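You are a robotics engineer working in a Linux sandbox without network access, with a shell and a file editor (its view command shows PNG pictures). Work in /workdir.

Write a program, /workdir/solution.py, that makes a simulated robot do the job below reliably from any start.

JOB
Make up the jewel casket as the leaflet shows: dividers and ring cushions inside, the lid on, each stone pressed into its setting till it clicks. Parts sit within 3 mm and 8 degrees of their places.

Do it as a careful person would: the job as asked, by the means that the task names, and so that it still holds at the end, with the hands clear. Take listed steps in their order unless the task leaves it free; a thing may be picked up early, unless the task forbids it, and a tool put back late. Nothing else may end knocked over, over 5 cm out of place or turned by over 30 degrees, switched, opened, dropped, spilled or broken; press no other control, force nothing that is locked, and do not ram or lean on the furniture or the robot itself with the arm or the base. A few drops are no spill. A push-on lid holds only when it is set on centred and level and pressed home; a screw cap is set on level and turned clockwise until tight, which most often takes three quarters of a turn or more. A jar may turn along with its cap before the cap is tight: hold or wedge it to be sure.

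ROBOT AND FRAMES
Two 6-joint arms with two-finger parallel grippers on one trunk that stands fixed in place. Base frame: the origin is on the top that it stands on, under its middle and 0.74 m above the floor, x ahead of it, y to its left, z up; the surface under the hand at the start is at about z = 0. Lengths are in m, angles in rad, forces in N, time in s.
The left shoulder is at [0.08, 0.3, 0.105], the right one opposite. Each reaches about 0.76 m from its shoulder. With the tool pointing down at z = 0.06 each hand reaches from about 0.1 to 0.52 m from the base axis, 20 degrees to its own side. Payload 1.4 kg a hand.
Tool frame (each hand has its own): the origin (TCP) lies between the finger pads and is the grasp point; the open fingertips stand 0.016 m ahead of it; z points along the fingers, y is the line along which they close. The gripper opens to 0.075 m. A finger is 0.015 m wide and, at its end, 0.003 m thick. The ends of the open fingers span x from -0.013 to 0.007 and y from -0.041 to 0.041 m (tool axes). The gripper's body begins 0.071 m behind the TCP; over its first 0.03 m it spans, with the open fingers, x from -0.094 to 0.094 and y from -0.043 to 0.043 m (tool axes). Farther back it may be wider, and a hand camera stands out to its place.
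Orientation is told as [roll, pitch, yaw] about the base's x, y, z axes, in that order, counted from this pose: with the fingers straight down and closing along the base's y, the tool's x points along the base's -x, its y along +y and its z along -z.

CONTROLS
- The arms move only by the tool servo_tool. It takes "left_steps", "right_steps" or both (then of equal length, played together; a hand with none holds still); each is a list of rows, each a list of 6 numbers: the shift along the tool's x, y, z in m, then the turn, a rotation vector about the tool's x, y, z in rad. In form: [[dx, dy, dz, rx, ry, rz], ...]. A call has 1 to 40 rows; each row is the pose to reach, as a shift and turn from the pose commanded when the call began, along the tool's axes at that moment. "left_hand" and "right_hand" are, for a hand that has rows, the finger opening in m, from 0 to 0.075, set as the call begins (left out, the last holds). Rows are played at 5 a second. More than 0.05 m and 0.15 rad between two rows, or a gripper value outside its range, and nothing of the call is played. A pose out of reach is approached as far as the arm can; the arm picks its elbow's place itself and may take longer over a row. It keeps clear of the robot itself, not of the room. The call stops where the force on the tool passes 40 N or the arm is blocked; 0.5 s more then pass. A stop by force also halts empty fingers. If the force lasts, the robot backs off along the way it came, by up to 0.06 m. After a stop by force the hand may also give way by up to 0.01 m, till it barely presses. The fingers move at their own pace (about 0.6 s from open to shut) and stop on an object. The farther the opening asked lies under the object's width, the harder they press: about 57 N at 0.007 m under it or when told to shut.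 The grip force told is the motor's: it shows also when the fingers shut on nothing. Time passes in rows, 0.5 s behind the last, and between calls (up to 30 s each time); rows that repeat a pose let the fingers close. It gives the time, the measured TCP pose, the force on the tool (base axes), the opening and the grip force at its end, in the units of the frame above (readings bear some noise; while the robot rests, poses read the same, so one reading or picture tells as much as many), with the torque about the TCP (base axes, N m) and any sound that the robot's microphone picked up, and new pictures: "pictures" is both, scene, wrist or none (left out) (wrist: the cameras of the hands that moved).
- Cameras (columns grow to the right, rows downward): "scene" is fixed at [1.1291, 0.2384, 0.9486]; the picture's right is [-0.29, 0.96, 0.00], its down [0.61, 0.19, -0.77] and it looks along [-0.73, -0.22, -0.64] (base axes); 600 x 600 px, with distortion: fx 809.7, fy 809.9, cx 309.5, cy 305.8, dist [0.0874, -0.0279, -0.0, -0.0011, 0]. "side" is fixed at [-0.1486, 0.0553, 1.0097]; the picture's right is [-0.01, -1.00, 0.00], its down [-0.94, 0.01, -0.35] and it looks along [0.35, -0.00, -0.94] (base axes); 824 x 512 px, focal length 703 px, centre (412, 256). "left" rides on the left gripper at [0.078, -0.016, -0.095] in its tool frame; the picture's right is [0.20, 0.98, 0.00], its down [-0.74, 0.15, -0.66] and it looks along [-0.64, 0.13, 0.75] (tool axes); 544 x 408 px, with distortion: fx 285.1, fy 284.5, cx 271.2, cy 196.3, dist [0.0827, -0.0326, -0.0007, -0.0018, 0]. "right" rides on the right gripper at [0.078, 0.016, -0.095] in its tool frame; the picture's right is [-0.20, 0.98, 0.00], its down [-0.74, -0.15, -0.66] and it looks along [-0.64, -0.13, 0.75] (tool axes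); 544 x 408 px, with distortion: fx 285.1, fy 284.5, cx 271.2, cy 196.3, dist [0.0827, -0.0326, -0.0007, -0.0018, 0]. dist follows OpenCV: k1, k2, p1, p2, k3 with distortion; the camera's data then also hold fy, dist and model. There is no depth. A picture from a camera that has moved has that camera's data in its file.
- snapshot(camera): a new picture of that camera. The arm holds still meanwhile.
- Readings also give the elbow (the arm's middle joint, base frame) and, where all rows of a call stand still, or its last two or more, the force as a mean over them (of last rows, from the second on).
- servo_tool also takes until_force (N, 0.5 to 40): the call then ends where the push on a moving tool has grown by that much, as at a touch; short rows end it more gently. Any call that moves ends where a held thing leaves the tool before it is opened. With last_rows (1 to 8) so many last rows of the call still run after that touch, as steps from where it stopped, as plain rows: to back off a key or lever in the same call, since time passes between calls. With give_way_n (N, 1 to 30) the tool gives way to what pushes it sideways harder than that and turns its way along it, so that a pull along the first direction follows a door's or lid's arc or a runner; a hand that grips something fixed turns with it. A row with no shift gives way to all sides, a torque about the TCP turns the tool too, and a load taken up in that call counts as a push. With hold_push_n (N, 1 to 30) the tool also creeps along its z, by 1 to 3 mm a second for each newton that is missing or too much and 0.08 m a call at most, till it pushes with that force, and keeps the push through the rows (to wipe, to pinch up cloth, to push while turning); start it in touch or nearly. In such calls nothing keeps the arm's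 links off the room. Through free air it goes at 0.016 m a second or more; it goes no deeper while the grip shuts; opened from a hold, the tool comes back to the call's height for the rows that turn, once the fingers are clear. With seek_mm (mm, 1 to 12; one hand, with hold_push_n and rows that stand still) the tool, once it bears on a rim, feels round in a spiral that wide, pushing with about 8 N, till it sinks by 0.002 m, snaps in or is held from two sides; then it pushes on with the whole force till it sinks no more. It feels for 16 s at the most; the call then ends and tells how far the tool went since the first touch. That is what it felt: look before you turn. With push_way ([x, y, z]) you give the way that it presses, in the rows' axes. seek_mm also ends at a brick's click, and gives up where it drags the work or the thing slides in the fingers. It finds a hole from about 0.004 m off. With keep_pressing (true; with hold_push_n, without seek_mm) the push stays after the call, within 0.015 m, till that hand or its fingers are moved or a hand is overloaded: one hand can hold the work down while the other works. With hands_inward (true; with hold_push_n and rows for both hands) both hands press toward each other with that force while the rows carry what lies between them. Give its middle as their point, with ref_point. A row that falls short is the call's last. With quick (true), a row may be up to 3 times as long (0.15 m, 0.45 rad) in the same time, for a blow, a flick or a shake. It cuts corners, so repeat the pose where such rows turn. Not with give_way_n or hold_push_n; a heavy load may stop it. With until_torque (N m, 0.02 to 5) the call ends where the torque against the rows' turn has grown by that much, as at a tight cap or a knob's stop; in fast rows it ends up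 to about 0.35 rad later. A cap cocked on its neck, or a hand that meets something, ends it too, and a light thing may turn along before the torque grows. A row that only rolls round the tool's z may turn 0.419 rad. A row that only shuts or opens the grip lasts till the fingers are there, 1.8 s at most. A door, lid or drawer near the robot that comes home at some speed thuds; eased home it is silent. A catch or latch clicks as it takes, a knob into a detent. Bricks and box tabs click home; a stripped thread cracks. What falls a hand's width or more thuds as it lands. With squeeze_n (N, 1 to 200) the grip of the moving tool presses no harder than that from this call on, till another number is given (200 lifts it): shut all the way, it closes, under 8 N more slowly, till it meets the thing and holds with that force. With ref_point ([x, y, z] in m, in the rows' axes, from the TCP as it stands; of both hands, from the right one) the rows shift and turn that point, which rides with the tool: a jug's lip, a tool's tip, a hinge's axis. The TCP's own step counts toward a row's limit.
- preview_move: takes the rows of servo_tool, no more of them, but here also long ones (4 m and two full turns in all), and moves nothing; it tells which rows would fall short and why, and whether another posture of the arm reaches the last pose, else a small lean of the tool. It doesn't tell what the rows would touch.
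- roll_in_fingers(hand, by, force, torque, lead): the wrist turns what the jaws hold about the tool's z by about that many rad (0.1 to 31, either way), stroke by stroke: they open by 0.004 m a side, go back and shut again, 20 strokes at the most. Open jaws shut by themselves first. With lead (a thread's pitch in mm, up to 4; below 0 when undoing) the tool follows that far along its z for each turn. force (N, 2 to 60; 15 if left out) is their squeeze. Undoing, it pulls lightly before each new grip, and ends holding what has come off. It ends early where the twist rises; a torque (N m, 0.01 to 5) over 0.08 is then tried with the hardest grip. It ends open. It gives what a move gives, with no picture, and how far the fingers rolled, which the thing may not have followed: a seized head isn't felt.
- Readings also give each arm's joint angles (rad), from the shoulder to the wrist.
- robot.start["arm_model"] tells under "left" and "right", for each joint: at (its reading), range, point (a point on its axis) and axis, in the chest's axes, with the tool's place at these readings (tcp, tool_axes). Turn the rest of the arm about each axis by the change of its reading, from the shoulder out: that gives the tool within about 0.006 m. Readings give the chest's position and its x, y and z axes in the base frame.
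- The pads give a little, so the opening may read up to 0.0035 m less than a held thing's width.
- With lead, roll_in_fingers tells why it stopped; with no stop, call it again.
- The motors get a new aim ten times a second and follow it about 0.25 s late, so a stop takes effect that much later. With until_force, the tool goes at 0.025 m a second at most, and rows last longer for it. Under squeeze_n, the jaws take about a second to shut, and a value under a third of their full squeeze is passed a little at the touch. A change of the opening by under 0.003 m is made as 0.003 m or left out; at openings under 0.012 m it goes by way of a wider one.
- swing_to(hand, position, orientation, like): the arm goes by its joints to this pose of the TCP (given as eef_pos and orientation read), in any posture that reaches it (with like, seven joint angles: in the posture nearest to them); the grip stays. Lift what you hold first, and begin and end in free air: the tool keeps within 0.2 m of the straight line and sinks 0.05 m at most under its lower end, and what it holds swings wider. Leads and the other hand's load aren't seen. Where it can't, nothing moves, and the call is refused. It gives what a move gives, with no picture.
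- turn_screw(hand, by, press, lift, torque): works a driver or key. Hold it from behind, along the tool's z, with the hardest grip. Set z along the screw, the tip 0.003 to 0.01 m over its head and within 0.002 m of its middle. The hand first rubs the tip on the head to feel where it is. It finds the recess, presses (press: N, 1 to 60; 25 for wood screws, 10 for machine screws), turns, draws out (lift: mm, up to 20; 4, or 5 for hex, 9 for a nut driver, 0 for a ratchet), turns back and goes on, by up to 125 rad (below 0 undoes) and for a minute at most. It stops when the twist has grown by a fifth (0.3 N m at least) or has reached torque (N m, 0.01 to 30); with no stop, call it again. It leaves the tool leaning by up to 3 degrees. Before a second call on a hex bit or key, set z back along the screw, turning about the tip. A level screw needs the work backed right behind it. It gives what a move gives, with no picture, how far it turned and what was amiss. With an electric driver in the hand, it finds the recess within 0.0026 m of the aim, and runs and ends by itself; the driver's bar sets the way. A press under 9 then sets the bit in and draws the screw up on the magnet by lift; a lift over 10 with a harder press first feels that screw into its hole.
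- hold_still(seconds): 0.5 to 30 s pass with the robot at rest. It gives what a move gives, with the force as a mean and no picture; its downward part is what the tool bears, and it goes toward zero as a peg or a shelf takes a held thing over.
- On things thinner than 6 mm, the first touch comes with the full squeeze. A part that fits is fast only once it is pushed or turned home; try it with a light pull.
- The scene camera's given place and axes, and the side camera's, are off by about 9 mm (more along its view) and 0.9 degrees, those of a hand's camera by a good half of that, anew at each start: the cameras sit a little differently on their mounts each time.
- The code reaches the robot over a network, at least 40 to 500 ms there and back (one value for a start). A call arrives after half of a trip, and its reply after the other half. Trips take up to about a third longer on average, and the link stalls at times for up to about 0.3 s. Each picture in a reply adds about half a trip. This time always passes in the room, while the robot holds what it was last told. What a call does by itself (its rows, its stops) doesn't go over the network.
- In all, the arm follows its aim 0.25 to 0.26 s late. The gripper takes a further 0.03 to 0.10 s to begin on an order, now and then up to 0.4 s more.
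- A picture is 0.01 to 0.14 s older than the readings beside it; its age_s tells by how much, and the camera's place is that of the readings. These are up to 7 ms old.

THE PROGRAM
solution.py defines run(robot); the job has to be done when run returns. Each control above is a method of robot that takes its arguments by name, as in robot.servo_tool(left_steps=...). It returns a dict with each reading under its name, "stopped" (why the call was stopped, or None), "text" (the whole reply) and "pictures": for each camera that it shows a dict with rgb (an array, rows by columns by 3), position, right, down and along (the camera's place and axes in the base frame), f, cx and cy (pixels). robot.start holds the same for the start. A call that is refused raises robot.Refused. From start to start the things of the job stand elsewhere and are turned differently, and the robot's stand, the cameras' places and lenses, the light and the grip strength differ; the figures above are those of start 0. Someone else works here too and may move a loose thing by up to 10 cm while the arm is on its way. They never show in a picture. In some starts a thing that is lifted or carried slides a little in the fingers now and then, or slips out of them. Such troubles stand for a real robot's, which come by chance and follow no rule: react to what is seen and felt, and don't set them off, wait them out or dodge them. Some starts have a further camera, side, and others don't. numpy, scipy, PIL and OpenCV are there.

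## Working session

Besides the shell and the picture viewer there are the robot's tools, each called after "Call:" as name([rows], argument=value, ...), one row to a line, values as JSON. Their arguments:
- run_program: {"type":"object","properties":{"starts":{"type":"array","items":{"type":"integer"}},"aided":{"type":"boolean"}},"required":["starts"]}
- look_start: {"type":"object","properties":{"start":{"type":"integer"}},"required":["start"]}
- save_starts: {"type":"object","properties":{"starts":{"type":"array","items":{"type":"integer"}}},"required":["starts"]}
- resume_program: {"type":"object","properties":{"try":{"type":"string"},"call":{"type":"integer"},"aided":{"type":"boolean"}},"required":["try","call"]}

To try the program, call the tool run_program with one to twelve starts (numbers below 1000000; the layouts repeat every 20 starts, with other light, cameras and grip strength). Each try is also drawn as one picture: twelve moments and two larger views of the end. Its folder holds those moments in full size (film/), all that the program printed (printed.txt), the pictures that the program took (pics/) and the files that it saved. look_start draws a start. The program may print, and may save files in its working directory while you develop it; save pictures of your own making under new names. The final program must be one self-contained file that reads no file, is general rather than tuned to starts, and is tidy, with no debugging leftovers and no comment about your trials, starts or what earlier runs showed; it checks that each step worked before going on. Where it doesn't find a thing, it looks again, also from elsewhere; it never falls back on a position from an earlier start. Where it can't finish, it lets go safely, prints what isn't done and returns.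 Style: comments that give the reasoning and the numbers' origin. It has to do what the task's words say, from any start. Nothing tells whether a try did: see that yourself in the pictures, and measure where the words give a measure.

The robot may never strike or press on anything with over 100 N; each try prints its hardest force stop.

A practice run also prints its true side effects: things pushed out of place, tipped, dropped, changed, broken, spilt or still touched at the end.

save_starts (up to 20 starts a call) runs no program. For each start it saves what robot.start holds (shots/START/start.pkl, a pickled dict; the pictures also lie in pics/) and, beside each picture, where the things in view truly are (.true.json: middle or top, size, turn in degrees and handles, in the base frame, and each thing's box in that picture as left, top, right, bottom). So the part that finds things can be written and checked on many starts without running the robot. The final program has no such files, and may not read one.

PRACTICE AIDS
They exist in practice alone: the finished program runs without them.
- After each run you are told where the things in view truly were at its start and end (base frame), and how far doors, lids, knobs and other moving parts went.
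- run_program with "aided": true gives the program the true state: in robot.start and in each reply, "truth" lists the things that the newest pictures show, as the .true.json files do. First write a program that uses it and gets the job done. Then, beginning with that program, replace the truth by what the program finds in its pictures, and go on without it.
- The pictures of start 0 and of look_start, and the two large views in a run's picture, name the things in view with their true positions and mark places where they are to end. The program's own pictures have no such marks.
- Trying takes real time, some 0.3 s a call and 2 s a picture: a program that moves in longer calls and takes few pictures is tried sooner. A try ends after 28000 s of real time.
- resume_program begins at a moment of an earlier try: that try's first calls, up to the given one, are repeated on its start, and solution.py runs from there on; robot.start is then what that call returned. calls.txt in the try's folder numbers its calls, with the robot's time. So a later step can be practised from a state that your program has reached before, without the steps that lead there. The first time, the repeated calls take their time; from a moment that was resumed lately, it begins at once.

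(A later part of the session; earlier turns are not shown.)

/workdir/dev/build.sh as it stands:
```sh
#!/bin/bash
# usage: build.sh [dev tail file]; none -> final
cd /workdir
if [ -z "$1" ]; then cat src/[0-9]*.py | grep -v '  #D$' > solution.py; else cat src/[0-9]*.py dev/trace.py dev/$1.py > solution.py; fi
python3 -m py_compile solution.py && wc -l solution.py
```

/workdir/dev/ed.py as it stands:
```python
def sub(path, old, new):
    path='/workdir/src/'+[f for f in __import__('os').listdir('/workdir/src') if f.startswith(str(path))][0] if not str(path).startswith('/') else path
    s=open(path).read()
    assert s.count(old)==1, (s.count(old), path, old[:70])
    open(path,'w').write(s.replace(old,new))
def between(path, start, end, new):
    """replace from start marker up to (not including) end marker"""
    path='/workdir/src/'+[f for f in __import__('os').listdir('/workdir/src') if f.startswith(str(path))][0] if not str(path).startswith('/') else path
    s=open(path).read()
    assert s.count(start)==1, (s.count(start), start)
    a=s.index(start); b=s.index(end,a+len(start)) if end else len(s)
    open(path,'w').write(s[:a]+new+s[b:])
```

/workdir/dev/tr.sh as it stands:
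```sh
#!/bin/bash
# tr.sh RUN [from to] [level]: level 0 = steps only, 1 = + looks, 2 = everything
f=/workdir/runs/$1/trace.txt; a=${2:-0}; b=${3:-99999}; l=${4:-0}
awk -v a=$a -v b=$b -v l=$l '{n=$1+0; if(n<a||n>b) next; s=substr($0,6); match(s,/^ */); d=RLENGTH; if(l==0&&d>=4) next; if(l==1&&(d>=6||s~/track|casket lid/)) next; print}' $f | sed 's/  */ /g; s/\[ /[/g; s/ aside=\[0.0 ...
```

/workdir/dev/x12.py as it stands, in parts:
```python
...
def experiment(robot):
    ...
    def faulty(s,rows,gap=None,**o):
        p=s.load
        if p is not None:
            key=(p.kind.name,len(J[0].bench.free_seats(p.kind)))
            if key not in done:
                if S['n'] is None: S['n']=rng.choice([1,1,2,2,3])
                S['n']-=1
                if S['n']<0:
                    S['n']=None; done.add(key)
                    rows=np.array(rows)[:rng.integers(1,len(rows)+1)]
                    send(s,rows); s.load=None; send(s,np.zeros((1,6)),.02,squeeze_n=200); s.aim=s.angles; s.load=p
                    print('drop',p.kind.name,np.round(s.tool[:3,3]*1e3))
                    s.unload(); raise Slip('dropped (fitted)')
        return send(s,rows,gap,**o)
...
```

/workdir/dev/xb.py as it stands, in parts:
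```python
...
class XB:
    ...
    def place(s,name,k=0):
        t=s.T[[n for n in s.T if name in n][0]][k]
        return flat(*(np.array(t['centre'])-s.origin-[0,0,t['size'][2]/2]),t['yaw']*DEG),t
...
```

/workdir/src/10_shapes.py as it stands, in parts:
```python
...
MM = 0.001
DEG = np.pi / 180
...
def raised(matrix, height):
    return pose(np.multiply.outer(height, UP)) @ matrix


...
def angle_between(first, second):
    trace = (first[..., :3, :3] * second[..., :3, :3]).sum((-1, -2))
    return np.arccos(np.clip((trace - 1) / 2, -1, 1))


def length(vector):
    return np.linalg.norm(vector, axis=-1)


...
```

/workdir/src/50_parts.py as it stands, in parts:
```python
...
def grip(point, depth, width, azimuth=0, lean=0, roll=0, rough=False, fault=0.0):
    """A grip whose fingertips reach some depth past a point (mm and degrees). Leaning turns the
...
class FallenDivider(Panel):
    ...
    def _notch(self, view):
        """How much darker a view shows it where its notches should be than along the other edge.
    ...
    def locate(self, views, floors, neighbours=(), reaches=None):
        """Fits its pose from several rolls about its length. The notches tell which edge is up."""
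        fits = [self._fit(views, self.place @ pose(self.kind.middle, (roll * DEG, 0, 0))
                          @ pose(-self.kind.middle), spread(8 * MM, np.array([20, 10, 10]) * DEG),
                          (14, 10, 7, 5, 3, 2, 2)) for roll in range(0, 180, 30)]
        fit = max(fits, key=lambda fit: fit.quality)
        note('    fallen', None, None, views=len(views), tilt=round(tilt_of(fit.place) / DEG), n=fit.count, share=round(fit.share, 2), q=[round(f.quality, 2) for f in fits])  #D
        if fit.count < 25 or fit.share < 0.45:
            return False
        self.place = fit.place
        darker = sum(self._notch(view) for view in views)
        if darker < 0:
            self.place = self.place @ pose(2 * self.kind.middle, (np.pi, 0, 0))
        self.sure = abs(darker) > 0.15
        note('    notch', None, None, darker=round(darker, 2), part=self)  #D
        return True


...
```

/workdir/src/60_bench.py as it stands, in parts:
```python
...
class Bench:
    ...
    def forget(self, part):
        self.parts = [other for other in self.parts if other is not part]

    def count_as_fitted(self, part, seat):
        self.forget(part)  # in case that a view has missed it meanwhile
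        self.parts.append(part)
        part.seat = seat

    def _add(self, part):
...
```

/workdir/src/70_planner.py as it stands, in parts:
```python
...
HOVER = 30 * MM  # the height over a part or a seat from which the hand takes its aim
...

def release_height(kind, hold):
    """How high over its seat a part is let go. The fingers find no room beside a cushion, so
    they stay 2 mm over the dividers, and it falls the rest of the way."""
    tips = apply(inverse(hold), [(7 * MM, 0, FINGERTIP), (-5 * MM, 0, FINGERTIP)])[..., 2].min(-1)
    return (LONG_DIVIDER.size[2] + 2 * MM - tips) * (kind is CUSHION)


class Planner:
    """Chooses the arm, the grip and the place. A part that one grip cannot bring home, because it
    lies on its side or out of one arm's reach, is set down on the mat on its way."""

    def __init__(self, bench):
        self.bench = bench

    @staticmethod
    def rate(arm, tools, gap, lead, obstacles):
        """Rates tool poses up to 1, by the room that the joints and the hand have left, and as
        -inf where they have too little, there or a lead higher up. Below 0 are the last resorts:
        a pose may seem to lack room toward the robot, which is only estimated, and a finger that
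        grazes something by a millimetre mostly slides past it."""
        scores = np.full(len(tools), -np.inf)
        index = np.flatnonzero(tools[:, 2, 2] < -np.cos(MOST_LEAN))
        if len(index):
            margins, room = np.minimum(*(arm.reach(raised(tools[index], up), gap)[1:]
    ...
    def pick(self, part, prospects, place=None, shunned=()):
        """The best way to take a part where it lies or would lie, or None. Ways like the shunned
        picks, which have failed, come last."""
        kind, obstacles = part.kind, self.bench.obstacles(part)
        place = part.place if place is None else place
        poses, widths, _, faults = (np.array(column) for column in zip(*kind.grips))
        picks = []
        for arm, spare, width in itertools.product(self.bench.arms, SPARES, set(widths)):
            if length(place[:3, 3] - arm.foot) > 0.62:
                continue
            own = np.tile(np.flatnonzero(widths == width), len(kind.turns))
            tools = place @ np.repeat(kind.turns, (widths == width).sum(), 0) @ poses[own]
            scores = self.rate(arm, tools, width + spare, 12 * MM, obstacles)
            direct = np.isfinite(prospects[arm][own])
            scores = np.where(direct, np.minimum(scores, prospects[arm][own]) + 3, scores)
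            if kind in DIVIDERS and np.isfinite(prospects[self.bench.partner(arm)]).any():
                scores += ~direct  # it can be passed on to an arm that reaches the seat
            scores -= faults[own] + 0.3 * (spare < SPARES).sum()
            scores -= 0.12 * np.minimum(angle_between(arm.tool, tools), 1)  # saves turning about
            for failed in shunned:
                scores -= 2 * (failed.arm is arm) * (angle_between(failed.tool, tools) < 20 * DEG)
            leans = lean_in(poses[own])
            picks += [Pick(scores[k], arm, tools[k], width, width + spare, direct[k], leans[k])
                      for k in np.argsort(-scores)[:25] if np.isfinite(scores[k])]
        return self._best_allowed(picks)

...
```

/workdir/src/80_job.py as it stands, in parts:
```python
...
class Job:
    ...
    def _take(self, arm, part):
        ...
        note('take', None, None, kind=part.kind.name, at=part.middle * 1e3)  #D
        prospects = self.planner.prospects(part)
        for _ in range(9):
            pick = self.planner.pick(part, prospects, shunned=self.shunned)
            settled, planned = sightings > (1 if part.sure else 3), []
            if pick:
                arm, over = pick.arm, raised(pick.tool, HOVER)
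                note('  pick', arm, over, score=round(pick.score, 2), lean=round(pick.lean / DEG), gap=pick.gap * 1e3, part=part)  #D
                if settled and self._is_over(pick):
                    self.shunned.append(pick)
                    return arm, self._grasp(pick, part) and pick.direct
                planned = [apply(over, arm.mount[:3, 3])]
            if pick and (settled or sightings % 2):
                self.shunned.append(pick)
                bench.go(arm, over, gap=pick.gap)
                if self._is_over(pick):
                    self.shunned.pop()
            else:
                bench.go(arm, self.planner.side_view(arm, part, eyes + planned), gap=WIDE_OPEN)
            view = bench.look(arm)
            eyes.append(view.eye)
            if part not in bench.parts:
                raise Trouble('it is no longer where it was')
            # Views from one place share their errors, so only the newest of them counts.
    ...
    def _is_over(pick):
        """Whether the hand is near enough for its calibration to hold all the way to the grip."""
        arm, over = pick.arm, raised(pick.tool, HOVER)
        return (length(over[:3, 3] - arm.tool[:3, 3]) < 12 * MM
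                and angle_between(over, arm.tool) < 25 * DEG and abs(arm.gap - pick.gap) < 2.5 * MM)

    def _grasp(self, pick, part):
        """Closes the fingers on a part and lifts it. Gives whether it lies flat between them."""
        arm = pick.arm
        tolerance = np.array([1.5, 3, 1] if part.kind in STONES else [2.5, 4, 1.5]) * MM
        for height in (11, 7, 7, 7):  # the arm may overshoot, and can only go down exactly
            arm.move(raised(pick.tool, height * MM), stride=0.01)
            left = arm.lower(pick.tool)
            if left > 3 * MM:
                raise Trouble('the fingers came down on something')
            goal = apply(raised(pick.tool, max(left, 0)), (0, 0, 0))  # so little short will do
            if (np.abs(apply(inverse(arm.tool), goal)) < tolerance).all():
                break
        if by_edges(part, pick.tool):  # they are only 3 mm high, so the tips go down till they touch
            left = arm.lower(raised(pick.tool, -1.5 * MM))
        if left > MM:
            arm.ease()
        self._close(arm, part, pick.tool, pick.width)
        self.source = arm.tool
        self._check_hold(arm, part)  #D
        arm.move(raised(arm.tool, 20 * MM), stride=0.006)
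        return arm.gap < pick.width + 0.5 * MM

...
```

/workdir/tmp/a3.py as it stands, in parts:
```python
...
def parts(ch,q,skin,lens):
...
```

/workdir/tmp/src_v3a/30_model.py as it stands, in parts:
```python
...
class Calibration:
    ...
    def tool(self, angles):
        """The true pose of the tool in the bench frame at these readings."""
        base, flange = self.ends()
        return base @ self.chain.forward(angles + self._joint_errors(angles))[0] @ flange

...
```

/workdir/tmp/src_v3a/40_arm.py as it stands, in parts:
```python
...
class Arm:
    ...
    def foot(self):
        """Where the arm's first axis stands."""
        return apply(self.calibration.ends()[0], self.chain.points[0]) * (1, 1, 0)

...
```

```bash
cd /workdir; bash dev/tr.sh 057_start287 62 425 0 | cut -c1-165 | grep -v "hold est" | head -90; echo; bash dev/tr.sh 057_start272 348 420 1 | grep -v "fallen views=1" | cut -c1-165 | head -40
```

```text
 64 ** drop long divider [0.0 14.0 117.0]
 64 ** long divider: dropped (fitted)
 77 touch r d[0.4 0.3 -4.6] r[0.0 -0.0 0.2] at[1 11 48] across=0.87 excess=-4.6
 79 ** long divider: it is not to be felt in its seat
 84 take kind=long divider at=[3.3 -0.1 18.3]
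 84 pick r d[12.8 -39.1 50.0] r[-1.1 2.6 42.9] at[0 11 112] est[3.3 -0.1 18.3] y108 t92 true[3 0 18] y108 t90 score=-1.65 lean=90 gap=29.5
 88 pick r d[-32.9 15.0 17.2] r[-5.8 -22.5 112.3] at[-20 -21 81] est[2.4 -0.1 19.4] y107 t86 true[3 0 18] y108 t90 score=-1.03 lean=87 gap=38.0
 93 pick r d[25.2 -86.5 2.5] r[-0.8 -0.4 -0.8] at[13 -36 65] est[3.2 0.4 19.0] y107 t86 true[3 0 18] y108 t90 score=-1.67 lean=87 gap=29.5
 98 pick r d[-27.0 86.8 3.0] r[0.8 -2.5 0.0] at[-12 52 66] est[3.2 0.3 19.3] y107 t86 true[3 0 18] y108 t90 score=-1.35 lean=90 gap=26.200000000000003
 103 pick r d[29.3 -85.1 1.6] r[-0.5 2.4 0.2] at[17 -35 64] est[3.1 0.3 18.9] y107 t86 true[3 0 18] y108 t90 score=-1.67 lean=87 gap=29.5
 108 pick r d[-27.4 86.9 2.0] r[1.2 -3.4 -0.3] at[-12 52 65] est[3.2 0.3 19.2] y108 t86 true[3 0 18] y108 t90 score=-1.38 lean=90 gap=26.200000000000003
 113 pick r d[27.9 -85.5 2.5] r[-0.8 2.8 0.4] at[15 -35 65] est[3.1 0.5 18.9] y107 t86 true[3 0 18] y108 t90 score=-1.82 lean=87 gap=29.5
 118 pick r d[-27.5 86.6 3.0] r[1.2 -3.4 -0.2] at[-12 51 66] est[3.1 0.2 19.0] y107 t86 true[3 0 18] y108 t90 score=-1.39 lean=90 gap=26.200000000000003
 123 pick r d[28.7 -85.7 1.8] r[-1.3 3.6 0.1] at[16 -35 64] est[3.1 0.3 18.8] y107 t87 true[3 0 18] y108 t90 score=-1.67 lean=87 gap=29.5
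 128 ** long divider: no sure grip was found
 148 take kind=long divider at=[3.0 -0.0 18.9]
 148 pick r d[-87.7 122.9 98.4] r[-0.3 3.0 -170.3] at[-73 87 161] est[3.0 -0.0 18.9] y107 t86 true[3 0 18] y108 t90 score=-1.44 lean=90 gap=26.200000000000003
 152 pick r d[15.9 -50.1 18.3] r[-10.0 -39.0 109.0] at[3 0 81] est[2.6 0.1 18.4] y107 t89 true[3 0 18] y108 t90 score=-1.67 lean=90 gap=29.5
 157 pick r d[-26.3 85.3 2.1] r[0.1 0.1 -0.3] at[-12 50 65] est[3.0 0.1 18.7] y107 t89 true[3 0 18] y108 t90 score=-1.33 lean=90 gap=29.5
 162 pick r d[27.1 -85.5 0.3] r[-0.3 -0.1 0.2] at[15 -35 63] est[3.1 0.4 18.8] y107 t89 true[3 0 18] y108 t90 score=-1.61 lean=90 gap=29.5
 167 pick r d[-1.4 0.5 3.3] r[0.2 -0.3 -0.2] at[-14 51 66] est[2.9 0.1 18.8] y107 t89 true[3 0 18] y108 t90 score=-1.53 lean=90 gap=29.5
 172 ** long divider: the fingers came down on something
 193 take kind=long divider at=[2.9 0.1 18.8]
 193 pick r d[-64.5 57.7 97.1] r[-10.4 -10.1 9.0] at[-71 90 160] est[2.9 0.1 18.8] y107 t89 true[3 0 18] y108 t90 score=-1.12 lean=90 gap=38.0
 197 pick r d[-10.4 34.7 -2.2] r[-10.5 -18.7 72.0] at[5 0 60] est[3.4 0.3 17.9] y108 t88 true[3 0 18] y108 t90 score=-3.25 lean=90 gap=29.5
 202 pick r d[24.0 -71.5 2.2] r[2.3 1.7 179.5] at[15 -35 64] est[2.9 0.4 18.6] y108 t87 true[3 0 18] y108 t90 score=-4.48 lean=87 gap=38.0
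 208 pick r d[-26.7 84.3 2.7] r[15.3 2.0 0.0] at[-8 38 65] est[3.1 -0.0 18.8] y108 t88 true[3 0 18] y108 t90 score=-3.03 lean=90 gap=26.200000000000003
 213 pick r d[-1.7 0.2 -0.4] r[-0.1 0.1 0.1] at[17 -46 62] est[2.9 -0.0 18.9] y108 t88 true[3 0 18] y108 t90 score=-3.48 lean=90 gap=26.200000000000003
 218 ** long divider: the fingers came down on something
 239 take kind=long divider at=[2.9 -0.0 18.9]
 239 pick r d[-63.1 57.1 97.2] r[-11.1 -8.8 8.9] at[-71 89 159] est[2.9 -0.0 18.9] y108 t88 true[3 0 18] y108 t90 score=-2.09 lean=87 gap=38.0
 243 pick r d[11.5 -33.2 -2.0] r[3.2 -5.3 -108.9] at[4 -1 61] est[2.6 -0.3 18.9] y108 t88 true[3 0 18] y108 t90 score=-2.47 lean=90 gap=29.5
 248 pick r d[-22.6 67.9 1.3] r[-13.3 21.4 -177.3] at[-7 32 64] est[3.2 -0.3 18.9] y108 t88 true[3 0 18] y108 t90 score=-3.46 lean=90 gap=29.5
 254 pick r d[26.9 -85.8 2.0] r[0.2 -0.3 0.2] at[14 -35 65] est[2.9 0.4 18.8] y108 t88 true[3 0 18] y108 t90 score=-4.04 lean=90 gap=26.200000000000003
 259 pick r d[-26.5 85.0 2.1] r[-0.1 0.3 -0.0] at[-12 50 65] est[2.9 0.1 18.8] y108 t89 true[3 0 18] y108 t90 score=-3.1 lean=90 gap=29.5
 264 pick r d[1.3 -0.7 1.9] r[0.7 0.5 0.1] at[16 -35 65] est[2.6 1.3 19.1] y109 t92 true[3 0 18] y108 t90 score=-3.29 lean=93 gap=29.5
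 272 ** long divider: the fingers came down on something
 292 take kind=long divider at=[2.6 1.3 19.1]
 292 pick r d[-63.6 54.3 98.2] r[-10.5 -7.0 8.2] at[-72 88 160] est[2.6 1.3 19.1] y109 t92 true[3 0 18] y108 t90 score=-2.37 lean=90 gap=29.5
 296 pick r d[-11.3 37.4 -0.5] r[-12.3 -15.5 52.8] at[5 2 61] est[4.3 -0.2 16.8] y108 t88 true[3 0 18] y108 t90 score=-6.31 lean=90 gap=26.200000000000003
 301 pick r d[26.0 -71.7 0.7] r[3.7 3.3 178.8] at[18 -36 63] est[2.9 0.2 18.4] y108 t86 true[3 0 18] y108 t90 score=-6.98 lean=87 gap=38.0
 307 pick r d[-0.3 5.5 1.5] r[-14.0 -5.1 0.9] at[-7 38 64] est[3.1 -0.1 19.1] y108 t86 true[3 0 18] y108 t90 score=-4.33 lean=87 gap=38.0
 322 closed r d[0.4 0.6 0.5] r[0.3 -0.1 -0.1] at[-7 33 33] gap=21.2 width=22.0
 327 meet usable=219 score=7.01 width=3.0 rough=False
 333 offer r d[-0.1 1.0 0.8] r[-0.1 -0.3 0.0] at[-95 202 151] est[-123.5 226.5 149.4] y-19 t53 true[-124 227 149] y-28 t54
 343 closed l d[-0.3 -1.1 0.2] r[-0.4 -0.1 -0.4] at[-137 242 163] gap=2.2 width=3.0
 349 put l d[-137.1 221.2 124.7] r[-13.7 54.5 64.5] at[-137 243 163] seat=0
 380 in l d[0.2 -0.7 -0.1] r[0.4 0.0 0.0] at[1 23 38]
 398 touch l d[-0.5 -0.0 -3.5] r[-0.2 -0.1 0.0] at[-4 14 51] across=0.86 excess=-3.5
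 400 ** long divider: fitted
 400 take kind=short divider at=[10.3 135.9 23.0]
 400 pick r d[-132.8 -337.1 93.8] r[-0.3 -3.6 -34.4] at[-111 -201 158] est[10.3 135.9 23.0] y180 t0 true[10 135 23] y0 t0 score=3.24 lean=0 gap=19.0
 407 pick r d[-9.9 1.7 1.6] r[17.6 -31.0 58.2] at[13 137 66] est[10.6 135.3 22.8] y-180 t0 true[10 135 23] y0 t0 score=3.2 lean=0 gap=19.0
 412 pick r d[1.1 0.4 1.3] r[-0.1 0.0 0.1] at[24 135 66] est[10.6 134.8 23.0] y-180 t0 true[10 135 23] y0 t0 score=3.32 lean=0 gap=19.0
 420 closed r d[0.7 0.1 -0.0] r[0.2 -0.0 0.1] at[23 135 34] gap=2.2 width=3.0
 423 put r d[9.1 156.5 13.3] r[0.0 0.4 -0.2] at[23 135 52] seat=0
 425 ** drop short divider [23.0 134.0 68.0]
 425 ** short divider: dropped (fitted)

 350 ** drop short divider [14.0 23.0 97.0]
 350 ** short divider: dropped (fitted)
 355 lost kind=short divider at=[-0.2 22.8 27.6]
 355 spot kind=short divider scores=[0.75, 0.71, 0.72] at=[-4.5 9.0 16.0]
 355 notch est[-0.3 18.6 44.6] y174 t42 true[0 19 46] y-8 t40 darker=-0.66
 355 new kind=short divider at=[-0.3 18.6 44.6]
 363 touch l d[0.2 -0.3 4.1] r[-0.2 -0.1 -0.1] at[11 22 57] across=0.86 excess=4.1
 369 ** short divider: the fingers cannot get at its top
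 376 take kind=short divider at=[-0.3 18.6 44.6]
 376 pick r d[-93.3 -411.0 78.0] r[-38.4 17.4 -26.9] at[-83 -402 162] est[-0.3 18.6 44.6] y174 t42 true[0 19 46] y-8 t40 score=3.14 lean=0 gap=19.0
 382 notch est[-1.3 18.6 43.7] y165 t91 true[-1 18 44] y-10 t89 darker=-0.5
 382 notch est[-1.2 18.3 43.9] y165 t90 true[-1 18 44] y-10 t89 darker=-0.5
 382 pick r d[16.2 -1.5 2.9] r[17.1 24.4 -48.5] at[1 19 87] est[-1.2 18.3 43.9] y165 t90 true[-1 18 44] y-10 t89 score=0.94 lean=90 gap=38.0
 387 mount side=right share=0.63 at=[84.8 17.8 -102.0]
 387 notch est[-0.3 16.9 48.8] y162 t113 true[-1 18 44] y-10 t89 darker=-0.63
 387 fallen views=2 tilt=90 n=120 share=0.75 q=[np.float64(0.61), np.float64(0.6), np.float64(0.26), np.float64(0.43), np.float64(0.6), np.float64(0.6)]
 387 notch est[-1.2 17.9 44.4] y165 t90 true[-1 18 44] y-10 t89 darker=1.17
 387 pick r d[-0.9 1.3 -1.0] r[0.0 0.5 0.3] at[-17 22 83] est[-1.2 17.9 44.4] y165 t90 true[-1 18 44] y-10 t89 score=1.08 lean=90 gap=38.0
 400 closed r d[-0.1 -0.9 -2.8] r[-0.3 0.2 -0.2] at[-16 20 51] gap=21.6 width=22.0
 402 in hand n=40 share=0.67 q=0.59
 402 hold est[-1.4 16.6 44.5] y165 t90 true[-1 17 44] y-10 t90 slid=[0.5 0.2 -0.9 -0.4 0.9 -0.2] gap=21.6
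 405 in hand n=47 share=0.81 q=0.73
 405 hold est[-0.8 17.1 61.7] y165 t90 true[0 17 61] y-10 t90 slid=[1.1 0.2 -1.1 -0.0 0.5 -0.1] gap=21.6
 405 meet usable=315 score=7.09 width=3.0 rough=False
 411 in hand n=51 share=0.88 q=0.84
 411 hold est[-104.0 -2.0 144.9] y6 t55 true[-103 -2 144] y-172 t55 slid=[-0.6 -0.1 0.8 0.6 -0.5 0.0] gap=21.6
 411 offer r d[0.7 -0.4 0.2] r[0.2 -0.2 -0.0] at[-88 -2 150] est[-103.4 -1.5 144.2] y5 t56 true[-103 -2 144] y-172 t55
```

```bash
cd /workdir && cat > tmp/e.py <<'EOF'
import sys; sys.path.insert(0,'dev')
from ed import *
sub(60,'''        self.forget(part)  # in case that a view has missed it meanwhile
        self.parts.append(part)
        part.seat = seat
''','''        """A view may have missed the part in its seat meanwhile, or taken it for a second one."""
        part.seat = seat
        self.parts = [other for other in self.parts if other.kind is not part.kind
                      or length(other.middle - part.middle) > 10 * MM] + [part]
''')
sub(50,'''        darker = sum(self._notch(view) for view in views)
''','''        # If it stands, it more likely stands on its foot.
        darker = sum(self._notch(view) for view in views) + 0.08 * self.place[2, 2]
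''')
sub(70,'''            scores -= 0.12 * np.minimum(angle_between(arm.tool, tools), 1)  # saves turning about
''','''            scores -= 0.12 * np.minimum(angle_between(arm.tool, tools), 1)  # saves turning about
            scores += 0.3 * is_over(arm, tools, width + spare)  # and going to and fro
''')
sub(70,'''def release_height(kind, hold):''','''def is_over(arm, tools, gap):
    """Whether a hand is near enough for its calibration to hold all the way down to a grip."""
    return ((length(raised(tools, HOVER)[..., :3, 3] - arm.tool[:3, 3]) < 12 * MM)
            & (angle_between(arm.tool, tools) < 25 * DEG) & (abs(arm.gap - gap) < 2.5 * MM))


def release_height(kind, hold):''')
between(80,"    @staticmethod\n    def _is_over(pick):","    def _grasp(","")
sub(80,"if settled and self._is_over(pick):","if settled and is_over(arm, pick.tool, pick.gap):")
sub(80,"                if self._is_over(pick):","                if is_over(arm, pick.tool, pick.gap):")
EOF
python3 tmp/e.py; grep -n "_is_over" src/* dev/*.py; sed -i 's/^class Rb: start=dec(st\[.start.\])/class Rb:\n    start=dec(st["start"])\n    def preview_move(s,**k): return {"text":""}/' tmp/r3.py; sed 's/^if __name__==.__main__.:/b.casket=pose((0,-.2,0)); b.parts=[p for p in b.parts if p.kind in DIVIDERS]\nif 1:/' tmp/r3.py > tmp/r4.py && python3 tmp/r4.py; grep -n "def angle_between" -A6 src/10_shapes.py; grep -n "def raised" -A5 src/10_shapes.py
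```

```text
long divider left x-52 w22 lean90: stop=True(3.3s) ->[x22 w3 lean6 slants 35/66 0.3s] PUT
long divider right x38 w22 lean81: ->[x-22 w3 lean24 slants 35/48 0.3s] PUT
long divider right x58 w22 lean72: ->[x-22 w3 lean24 slants 35/51 0.3s] PUT
long divider right x50 w22 lean111: ->[x-52 w22 lean90 slants 70/85 0.4s] ->[x-12 w3 lean0 slants 35/56 0.4s] PUT
long divider left x52 w22 lean75: ->[x12 w3 lean0 slants 35/41 0.4s] PUT
long divider left x45 w22 lean90: stop=True(2.9s) ->[x-12 w3 lean0 slants 35/56 0.3s] PUT
long divider left x12 w3 lean18: ->[x-52 w22 lean90 slants 35/56 0.3s] ->[x-22 w3 lean24 slants 35/56 0.2s] PUT
long divider left x-49 w3 lean165: ->[x12 w3 lean6 slants 85/75 0.3s] PUT
long divider left x22 w3 lean6: ->[x-52 w22 lean90 slants 35/56 0.2s] ->[x-22 w3 lean24 slants 35/56 0.2s] PUT
long divider left x22 w3 lean18: ->[x-52 w22 lean90 slants 35/56 0.3s] ->[x-22 w3 lean24 slants 35/56 0.2s] PUT
short divider left x36 w22 lean108: stop=True(3.4s) ->[x-12 w3 lean6 slants 70/35 0.4s] PUT
short divider right x-34 w22 lean120: ->[x30 w22 lean90 slants 70/77 0.4s] ->[x-12 w3 lean6 slants 35/66 0.4s] PUT
short divider left x11 w22 lean111: ->[x-22 w3 lean12 slants 70/73 0.4s] PUT
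short divider right x19 w22 lean87: ->[x-30 w3 lean180 slants 35/59 0.3s] ->[x22 w3 lean12 slants 85/86 0.5s] PUT
short divider left x-33 w22 lean69: ->[x12 w3 lean0 slants 35/35 0.4s] PUT
short divider right x-30 w22 lean84: stop=True(0.3s) ->[x30 w22 lean90 slants 85/89 0.4s] ->[x-12 w3 lean6 slants 35/55 0.5s] PUT
short divider left x-22 w3 lean0: ->[x34 w3 lean165 slants 85/80 0.4s] ->[x-22 w3 lean24 slants 85/66 0.3s] PUT
short divider left x-22 w3 lean18: ->[x30 w22 lean90 slants 35/56 0.4s] ->[x-30 w3 lean180 slants 35/56 0.2s] ->[x22 w3 lean12 slants 85/86 0.5s] PUT
short divider right x-22 w3 lean0: PUT
short divider right x12 w3 lean12: ->[x-30 w22 lean90 slants 35/56 0.4s] ->[x12 w3 lean6 slants 35/55 0.4s] PUT
79:def angle_between(first, second):
80-    trace = (first[..., :3, :3] * second[..., :3, :3]).sum((-1, -2))
81-    return np.arccos(np.clip((trace - 1) / 2, -1, 1))
82-
83-
84-def length(vector):
85-    return np.linalg.norm(vector, axis=-1)
63:def raised(matrix, height):
64-    return pose(np.multiply.outer(height, UP)) @ matrix
65-
66-
67-def yaw_of(matrix):
68-    return np.arctan2(matrix[..., 1, 0] - matrix[..., 0, 1], matrix[..., 0, 0] + matrix[..., 1, 1])
```

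```bash
cd /workdir && sed -i 's/rng.choice(\[1,1,2,2,3\])/rng.choice([0,1,1,1,2,2,3])/' dev/x12.py && bash dev/build.sh x12 && cp -r src tmp/src_v3b
```

```text
2915 solution.py
```

Call:
run_program(starts=[274,275,276,277,278,291], aided=true)

```text
start 274: the program ran to its end; ended at 499 s after 398 calls; force stops 0; side effects: none; picture: runs/058_start274/film.png
truly, at the start (base frame, m): long divider middle [0.23, 0.102, 0.023], turned -90.0 degrees; short divider middle [0.325, 0.037, 0.023], turned 0.0 degrees; short divider middle [0.325, 0.092, 0.023], turned 0.0 degrees; ring cushion middle [0.356, 0.169, 0.022], turned -124.0 degrees; ring cushion middle [0.368, 0.24, 0.01], turned -149.0 degrees; casket lid middle [0.377, -0.273, 0.027], turned -90.0 degrees; round turquoise stone middle [0.156, -0.219, 0.007], turned 146.0 degrees; round turquoise stone middle [0.17, -0.093, 0.007], turned -33.0 degrees; round turquoise stone middle [0.255, -0.437, 0.007], turned 21.0 degrees; round turquoise stone middle [0.223, -0.384, 0.019], turned -35.0 degrees; oval carnelian stone middle [0.156, -0.342, 0.007], turned 106.0 degrees; oval carnelian stone middle [0.202, -0.427, 0.007], turned -12.0 degrees; square lapis stone middle [0.388, -0.406, 0.019], turned -104.0 degrees; square lapis stone middle [0.349, -0.398, 0.019], turned 82.0 degrees; round amethyst stone middle [0.283, -0.291, 0.019], turned -156.0 degrees; casket leaflet middle [0.569, -0.076, 0.133], turned -95.0 degrees
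truly, at the end (base frame, m): long divider middle [0.315, -0.098, 0.027], turned 90.0 degrees; short divider middle [0.314, -0.076, 0.027], turned 0.0 degrees; short divider middle [0.314, -0.12, 0.027], turned -180.0 degrees; ring cushion middle [0.356, 0.169, 0.022], turned -124.0 degrees; ring cushion middle [0.368, 0.24, 0.01], turned -149.0 degrees; casket lid middle [0.377, -0.273, 0.027], turned -90.0 degrees; round turquoise stone middle [0.156, -0.219, 0.007], turned 146.0 degrees; round turquoise stone middle [0.17, -0.093, 0.007], turned -33.0 degrees; round turquoise stone middle [0.255, -0.437, 0.007], turned 21.0 degrees; round turquoise stone middle [0.223, -0.384, 0.019], turned -35.0 degrees; oval carnelian stone middle [0.156, -0.342, 0.007], turned 106.0 degrees; oval carnelian stone middle [0.202, -0.427, 0.007], turned -12.0 degrees; square lapis stone middle [0.388, -0.406, 0.019], turned -104.0 degrees; square lapis stone middle [0.349, -0.398, 0.019], turned 82.0 degrees; round amethyst stone middle [0.283, -0.291, 0.019], turned -156.0 degrees; casket body middle [0.315, -0.098, 0.029], turned -90.0 degrees
60 drop long divider [-85.0 187.0 114.0]
194 drop short divider [ 23.0 134.0  43.0]
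309 drop short divider [ 21.0 191.0  53.0]
calls 399 pics 51 cpu 45

start 275: the program ran to its end; ended at 557 s after 454 calls; force stops 0; side effects: none; picture: runs/058_start275/film.png
truly, at the start (base frame, m): long divider middle [0.23, 0.202, 0.023], turned -90.0 degrees; short divider middle [0.325, 0.137, 0.023], turned 0.0 degrees; short divider middle [0.325, 0.192, 0.023], turned 0.0 degrees; ring cushion middle [0.264, 0.33, 0.016], turned 12.0 degrees; ring cushion middle [0.41, 0.321, 0.018], turned -171.0 degrees; casket lid middle [0.377, -0.173, 0.027], turned -90.0 degrees; round turquoise stone middle [0.175, -0.102, 0.007], turned 17.0 degrees; round turquoise stone middle [0.164, -0.23, 0.007], turned -30.0 degrees; round turquoise stone middle [0.208, -0.284, 0.019], turned 27.0 degrees; round turquoise stone middle [0.405, -0.306, 0.019], turned -134.0 degrees; oval carnelian stone middle [0.15, -0.085, 0.007], turned 120.0 degrees; oval carnelian stone middle [0.358, -0.34, 0.007], turned -28.0 degrees; square lapis stone middle [0.314, -0.298, 0.019], turned -5.0 degrees; square lapis stone middle [0.208, -0.333, 0.007], turned 51.0 degrees; round amethyst stone middle [0.261, -0.175, 0.019], turned -87.0 degrees; casket body middle [0.315, 0.002, 0.029], turned -90.0 degrees
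truly, at the end (base frame, m): long divider middle [0.314, 0.002, 0.027], turned 90.0 degrees; short divider middle [0.314, -0.02, 0.027], turned 180.0 degrees; short divider middle [0.314, 0.024, 0.027], turned -180.0 degrees; ring cushion middle [0.264, 0.33, 0.016], turned 12.0 degrees; ring cushion middle [0.41, 0.321, 0.018], turned -172.0 degrees; casket lid middle [0.377, -0.173, 0.027], turned -90.0 degrees; round turquoise stone middle [0.175, -0.102, 0.007], turned 17.0 degrees; round turquoise stone middle [0.164, -0.23, 0.007], turned -30.0 degrees; round turquoise stone middle [0.208, -0.284, 0.019], turned 27.0 degrees; round turquoise stone middle [0.405, -0.306, 0.019], turned -134.0 degrees; oval carnelian stone middle [0.15, -0.085, 0.007], turned 120.0 degrees; oval carnelian stone middle [0.358, -0.34, 0.007], turned -28.0 degrees; square lapis stone middle [0.314, -0.298, 0.019], turned -5.0 degrees; square lapis stone middle [0.208, -0.333, 0.007], turned 51.0 degrees; round amethyst stone middle [0.261, -0.175, 0.019], turned -87.0 degrees; nail brush middle [0.462, 0.7, 0.177], turned -90.0 degrees
56 drop long divider [-86.0 211.0  49.0]
181 drop short divider [ 21.0 135.0  41.0]
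317 drop short divider [ 22.0 189.0  69.0]
calls 455 pics 55 cpu 50

start 276: the program ran to its end; ended at 1917 s after 1086 calls; force stops 0; side effects: none; picture: runs/058_start276/film.png
truly, at the start (base frame, m): long divider middle [0.18, 0.102, 0.023], turned -90.0 degrees; short divider middle [0.275, 0.037, 0.023], turned 0.0 degrees; short divider middle [0.275, 0.092, 0.023], turned 0.0 degrees; ring cushion middle [0.294, 0.195, 0.022], turned -122.0 degrees; ring cushion middle [0.401, 0.175, 0.018], turned -5.0 degrees; casket lid middle [0.327, -0.273, 0.027], turned -90.0 degrees; round turquoise stone middle [0.169, -0.13, 0.019], turned 14.0 degrees; round turquoise stone middle [0.143, -0.189, 0.019], turned 159.0 degrees; round turquoise stone middle [0.259, -0.273, 0.019], turned 18.0 degrees; round turquoise stone middle [0.223, -0.192, 0.019], turned 118.0 degrees; oval carnelian stone middle [0.185, -0.191, 0.019], turned 92.0 degrees; oval carnelian stone middle [0.366, -0.43, 0.007], turned 38.0 degrees; square lapis stone middle [0.19, -0.435, 0.007], turned -83.0 degrees; square lapis stone middle [0.164, -0.405, 0.019], turned -117.0 degrees; round amethyst stone middle [0.325, -0.395, 0.019], turned 77.0 degrees; casket leaflet middle [0.521, -0.123, 0.133], turned -91.0 degrees
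truly, at the end (base frame, m): long divider middle [0.265, -0.097, 0.027], turned -90.0 degrees; short divider middle [0.265, -0.12, 0.027], turned 0.0 degrees; short divider middle [0.277, -0.003, 0.014], turned 0.0 degrees; ring cushion middle [0.294, 0.195, 0.022], turned -122.0 degrees; ring cushion middle [0.401, 0.175, 0.017], turned -4.0 degrees; casket lid middle [0.327, -0.273, 0.027], turned -90.0 degrees; round turquoise stone middle [0.169, -0.13, 0.019], turned 14.0 degrees; round turquoise stone middle [0.143, -0.189, 0.019], turned 159.0 degrees; round turquoise stone middle [0.259, -0.273, 0.019], turned 18.0 degrees; round turquoise stone middle [0.223, -0.192, 0.019], turned 118.0 degrees; oval carnelian stone middle [0.185, -0.191, 0.019], turned 92.0 degrees; oval carnelian stone middle [0.366, -0.43, 0.007], turned 38.0 degrees; square lapis stone middle [0.19, -0.435, 0.007], turned -83.0 degrees; square lapis stone middle [0.164, -0.405, 0.019], turned -117.0 degrees; round amethyst stone middle [0.325, -0.395, 0.019], turned 76.0 degrees; nail brush middle [0.412, 0.6, 0.177], turned -90.0 degrees
65 drop long divider [-85.0 189.0  98.0]
97 long divider: the fingers closed to 2 mm instead of 22
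236 drop short divider [ 21.0 136.0  68.0]
264 short divider: it slipped out of the fingers
421 drop short divider [ 25.0  80.0 122.0]
473 short divider: no sure grip was found
530 short divider: the fingers came down on something
581 short divider: the fingers came down on something
646 short divider: no sure grip was found
713 short divider: no sure grip was found
750 short divider: the fingers came down on something
816 short divider: no sure grip was found
884 short divider: no sure grip was found
951 short divider: no sure grip was found
1015 short divider: no sure grip was found
1082 short divider: no sure grip was found
1082 Stopped, because the short divider could not be fitted. Not fitted: 1 x short divider, 2 x cushion, 1 x lid, 4 x turquoise, 2 x carnelian, 2 x lapis, 1 x amethyst.
calls 1087 pics 191 cpu 344

start 277: the program ran to its end; ended at 1396 s after 740 calls; force stops 0; side effects: none; picture: runs/058_start277/film.png
truly, at the start (base frame, m): long divider middle [0.23, 0.202, 0.023], turned -90.0 degrees; short divider middle [0.325, 0.137, 0.023], turned 0.0 degrees; short divider middle [0.325, 0.192, 0.023], turned 0.0 degrees; ring cushion middle [0.387, 0.252, 0.022], turned -2.0 degrees; ring cushion middle [0.224, 0.321, 0.019], turned 46.0 degrees; casket lid middle [0.377, -0.173, 0.027], turned -90.0 degrees; round turquoise stone middle [0.22, -0.021, 0.019], turned -65.0 degrees; round turquoise stone middle [0.197, -0.202, 0.019], turned 16.0 degrees; round turquoise stone middle [0.425, -0.299, 0.019], turned -147.0 degrees; round turquoise stone middle [0.384, -0.287, 0.019], turned -109.0 degrees; oval carnelian stone middle [0.158, -0.156, 0.007], turned -152.0 degrees; oval carnelian stone middle [0.26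, -0.241, 0.019], turned 41.0 degrees; square lapis stone middle [0.342, -0.328, 0.007], turned 132.0 degrees; square lapis stone middle [0.433, -0.262, 0.019], turned -99.0 degrees; round amethyst stone middle [0.33, -0.294, 0.019], turned -5.0 degrees; casket body middle [0.315, 0.002, 0.029], turned -90.0 degrees
truly, at the end (base frame, m): long divider middle [0.291, 0.002, 0.018], turned -87.0 degrees; short divider middle [0.325, 0.137, 0.023], turned 0.0 degrees; short divider middle [0.325, 0.192, 0.023], turned 0.0 degrees; ring cushion middle [0.387, 0.252, 0.022], turned -2.0 degrees; ring cushion middle [0.224, 0.321, 0.019], turned 46.0 degrees; casket lid middle [0.377, -0.173, 0.027], turned -90.0 degrees; round turquoise stone middle [0.22, -0.021, 0.019], turned -65.0 degrees; round turquoise stone middle [0.197, -0.202, 0.019], turned 16.0 degrees; round turquoise stone middle [0.425, -0.299, 0.019], turned -147.0 degrees; round turquoise stone middle [0.384, -0.287, 0.019], turned -109.0 degrees; oval carnelian stone middle [0.158, -0.156, 0.007], turned -152.0 degrees; oval carnelian stone middle [0.26, -0.241, 0.019], turned 41.0 degrees; square lapis stone middle [0.342, -0.328, 0.007], turned 132.0 degrees; square lapis stone middle [0.433, -0.262, 0.019], turned -99.0 degrees; round amethyst stone middle [0.33, -0.294, 0.019], turned -5.0 degrees; casket body middle [0.315, 0.002, 0.029], turned -90.0 degrees
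65 drop long divider [  1.0  13.0 108.0]
79 long divider: it is not to be felt in its seat
134 long divider: no sure grip was found
203 long divider: no sure grip was found
269 long divider: the fingers closed to 0 mm instead of 22
337 long divider: no sure grip was found
401 long divider: the fingers closed to 0 mm instead of 22
454 long divider: the fingers closed to 0 mm instead of 22
514 long divider: the fingers came down on something
579 long divider: no sure grip was found
647 long divider: no sure grip was found
698 long divider: the fingers closed to 0 mm instead of 22
735 long divider: the fingers came down on something
735 Stopped, because the long divider could not be fitted. Not fitted: 1 x long divider, 2 x short divider, 2 x cushion, 1 x lid, 4 x turquoise, 2 x carnelian, 2 x lapis, 1 x amethyst.
calls 741 pics 138 cpu 269

start 278: the program ran to its end; ended at 530 s after 449 calls; force stops 0; side effects: none; picture: runs/058_start278/film.png
truly, at the start (base frame, m): long divider middle [0.23, 0.202, 0.023], turned -90.0 degrees; short divider middle [0.325, 0.137, 0.023], turned 0.0 degrees; short divider middle [0.325, 0.192, 0.023], turned 0.0 degrees; ring cushion middle [0.387, 0.336, 0.016], turned 132.0 degrees; ring cushion middle [0.3, 0.277, 0.022], turned -54.0 degrees; casket lid middle [0.377, -0.173, 0.027], turned -90.0 degrees; round turquoise stone middle [0.221, 0.031, 0.019], turned 86.0 degrees; round turquoise stone middle [0.197, -0.185, 0.019], turned 178.0 degrees; round turquoise stone middle [0.284, -0.213, 0.019], turned 170.0 degrees; round turquoise stone middle [0.411, -0.325, 0.007], turned 155.0 degrees; oval carnelian stone middle [0.179, 0.01, 0.007], turned -94.0 degrees; oval carnelian stone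 middle [0.269, -0.264, 0.019], turned 11.0 degrees; square lapis stone middle [0.26, -0.102, 0.019], turned 77.0 degrees; square lapis stone middle [0.359, -0.265, 0.019], turned 149.0 degrees; round amethyst stone middle [0.338, -0.331, 0.007], turned 26.0 degrees; casket body middle [0.315, 0.002, 0.029], turned -90.0 degrees
truly, at the end (base frame, m): long divider middle [0.315, 0.002, 0.027], turned -90.0 degrees; short divider middle [0.315, -0.02, 0.027], turned 0.0 degrees; short divider middle [0.314, 0.024, 0.027], turned -180.0 degrees; ring cushion middle [0.387, 0.336, 0.016], turned 132.0 degrees; ring cushion middle [0.3, 0.277, 0.022], turned -54.0 degrees; casket lid middle [0.377, -0.173, 0.027], turned -90.0 degrees; round turquoise stone middle [0.221, 0.031, 0.019], turned 86.0 degrees; round turquoise stone middle [0.197, -0.185, 0.019], turned 178.0 degrees; round turquoise stone middle [0.284, -0.213, 0.019], turned 170.0 degrees; round turquoise stone middle [0.411, -0.325, 0.007], turned 155.0 degrees; oval carnelian stone middle [0.179, 0.01, 0.007], turned -94.0 degrees; oval carnelian stone middle [0.269, -0.264, 0.019], turned 11.0 degrees; square lapis stone middle [0.26, -0.102, 0.019], turned 77.0 degrees; square lapis stone middle [0.359, -0.265, 0.019], turned 149.0 degrees; round amethyst stone middle [0.338, -0.331, 0.007], turned 26.0 degrees; casket body middle [0.315, 0.002, 0.029], turned -90.0 degrees
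56 drop long divider [-87.0 213.0  69.0]
193 drop short divider [ 24.0 109.0 120.0]
324 drop short divider [ 23.0 190.0 118.0]
calls 450 pics 55 cpu 51

start 291: the program ran to its end; ended at 544 s after 452 calls; force stops 0; side effects: none; picture: runs/058_start291/film.png
truly, at the start (base frame, m): long divider middle [0.23, 0.002, 0.023], turned -90.0 degrees; short divider middle [0.325, -0.063, 0.023], turned 0.0 degrees; short divider middle [0.325, -0.008, 0.023], turned 0.0 degrees; ring cushion middle [0.2, 0.111, 0.022], turned -91.0 degrees; ring cushion middle [0.402, 0.104, 0.022], turned -32.0 degrees; casket lid middle [0.38, -0.36, 0.027], turned 85.0 degrees; round turquoise stone middle [0.236, -0.373, 0.019], turned -41.0 degrees; round turquoise stone middle [0.181, -0.209, 0.007], turned -13.0 degrees; round turquoise stone middle [0.398, -0.524, 0.007], turned 120.0 degrees; round turquoise stone middle [0.231, -0.505, 0.019], turned -17.0 degrees; oval carnelian stone middle [0.177, -0.133, 0.007], turned -90.0 degrees; oval carnelian stone middle [0.301, -0.433, 0.019], turned -14.0 degrees; square lapis stone middle [0.262, -0.432, 0.019], turned 162.0 degrees; square lapis stone middle [0.301, -0.32, 0.019], turned -89.0 degrees; round amethyst stone middle [0.42, -0.47, 0.019], turned 53.0 degrees
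truly, at the end (base frame, m): long divider middle [0.315, -0.198, 0.027], turned 90.0 degrees; short divider middle [0.315, -0.176, 0.027], turned 0.0 degrees; short divider middle [0.315, -0.22, 0.027], turned 0.0 degrees; ring cushion middle [0.2, 0.111, 0.022], turned -91.0 degrees; ring cushion middle [0.402, 0.104, 0.022], turned -32.0 degrees; casket lid middle [0.38, -0.36, 0.027], turned 85.0 degrees; round turquoise stone middle [0.236, -0.373, 0.019], turned -41.0 degrees; round turquoise stone middle [0.181, -0.209, 0.007], turned -13.0 degrees; round turquoise stone middle [0.398, -0.524, 0.007], turned 120.0 degrees; round turquoise stone middle [0.231, -0.505, 0.019], turned -17.0 degrees; oval carnelian stone middle [0.177, -0.133, 0.007], turned -90.0 degrees; oval carnelian stone middle [0.301, -0.433, 0.019], turned -14.0 degrees; square lapis stone middle [0.262, -0.432, 0.019], turned 162.0 degrees; square lapis stone middle [0.301, -0.32, 0.019], turned -89.0 degrees; round amethyst stone middle [0.42, -0.47, 0.019], turned 53.0 degrees; casket body middle [0.315, -0.198, 0.029], turned -90.0 degrees
66 drop long divider [  1.0  13.0 117.0]
81 long divider: it is not to be felt in its seat
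252 drop short divider [ 21.0 135.0  83.0]
363 drop short divider [ 36.0  92.0 121.0]
calls 453 pics 59 cpu 49
```

```bash
cd /workdir; bash dev/build.sh full
```

```text
2886 solution.py
```

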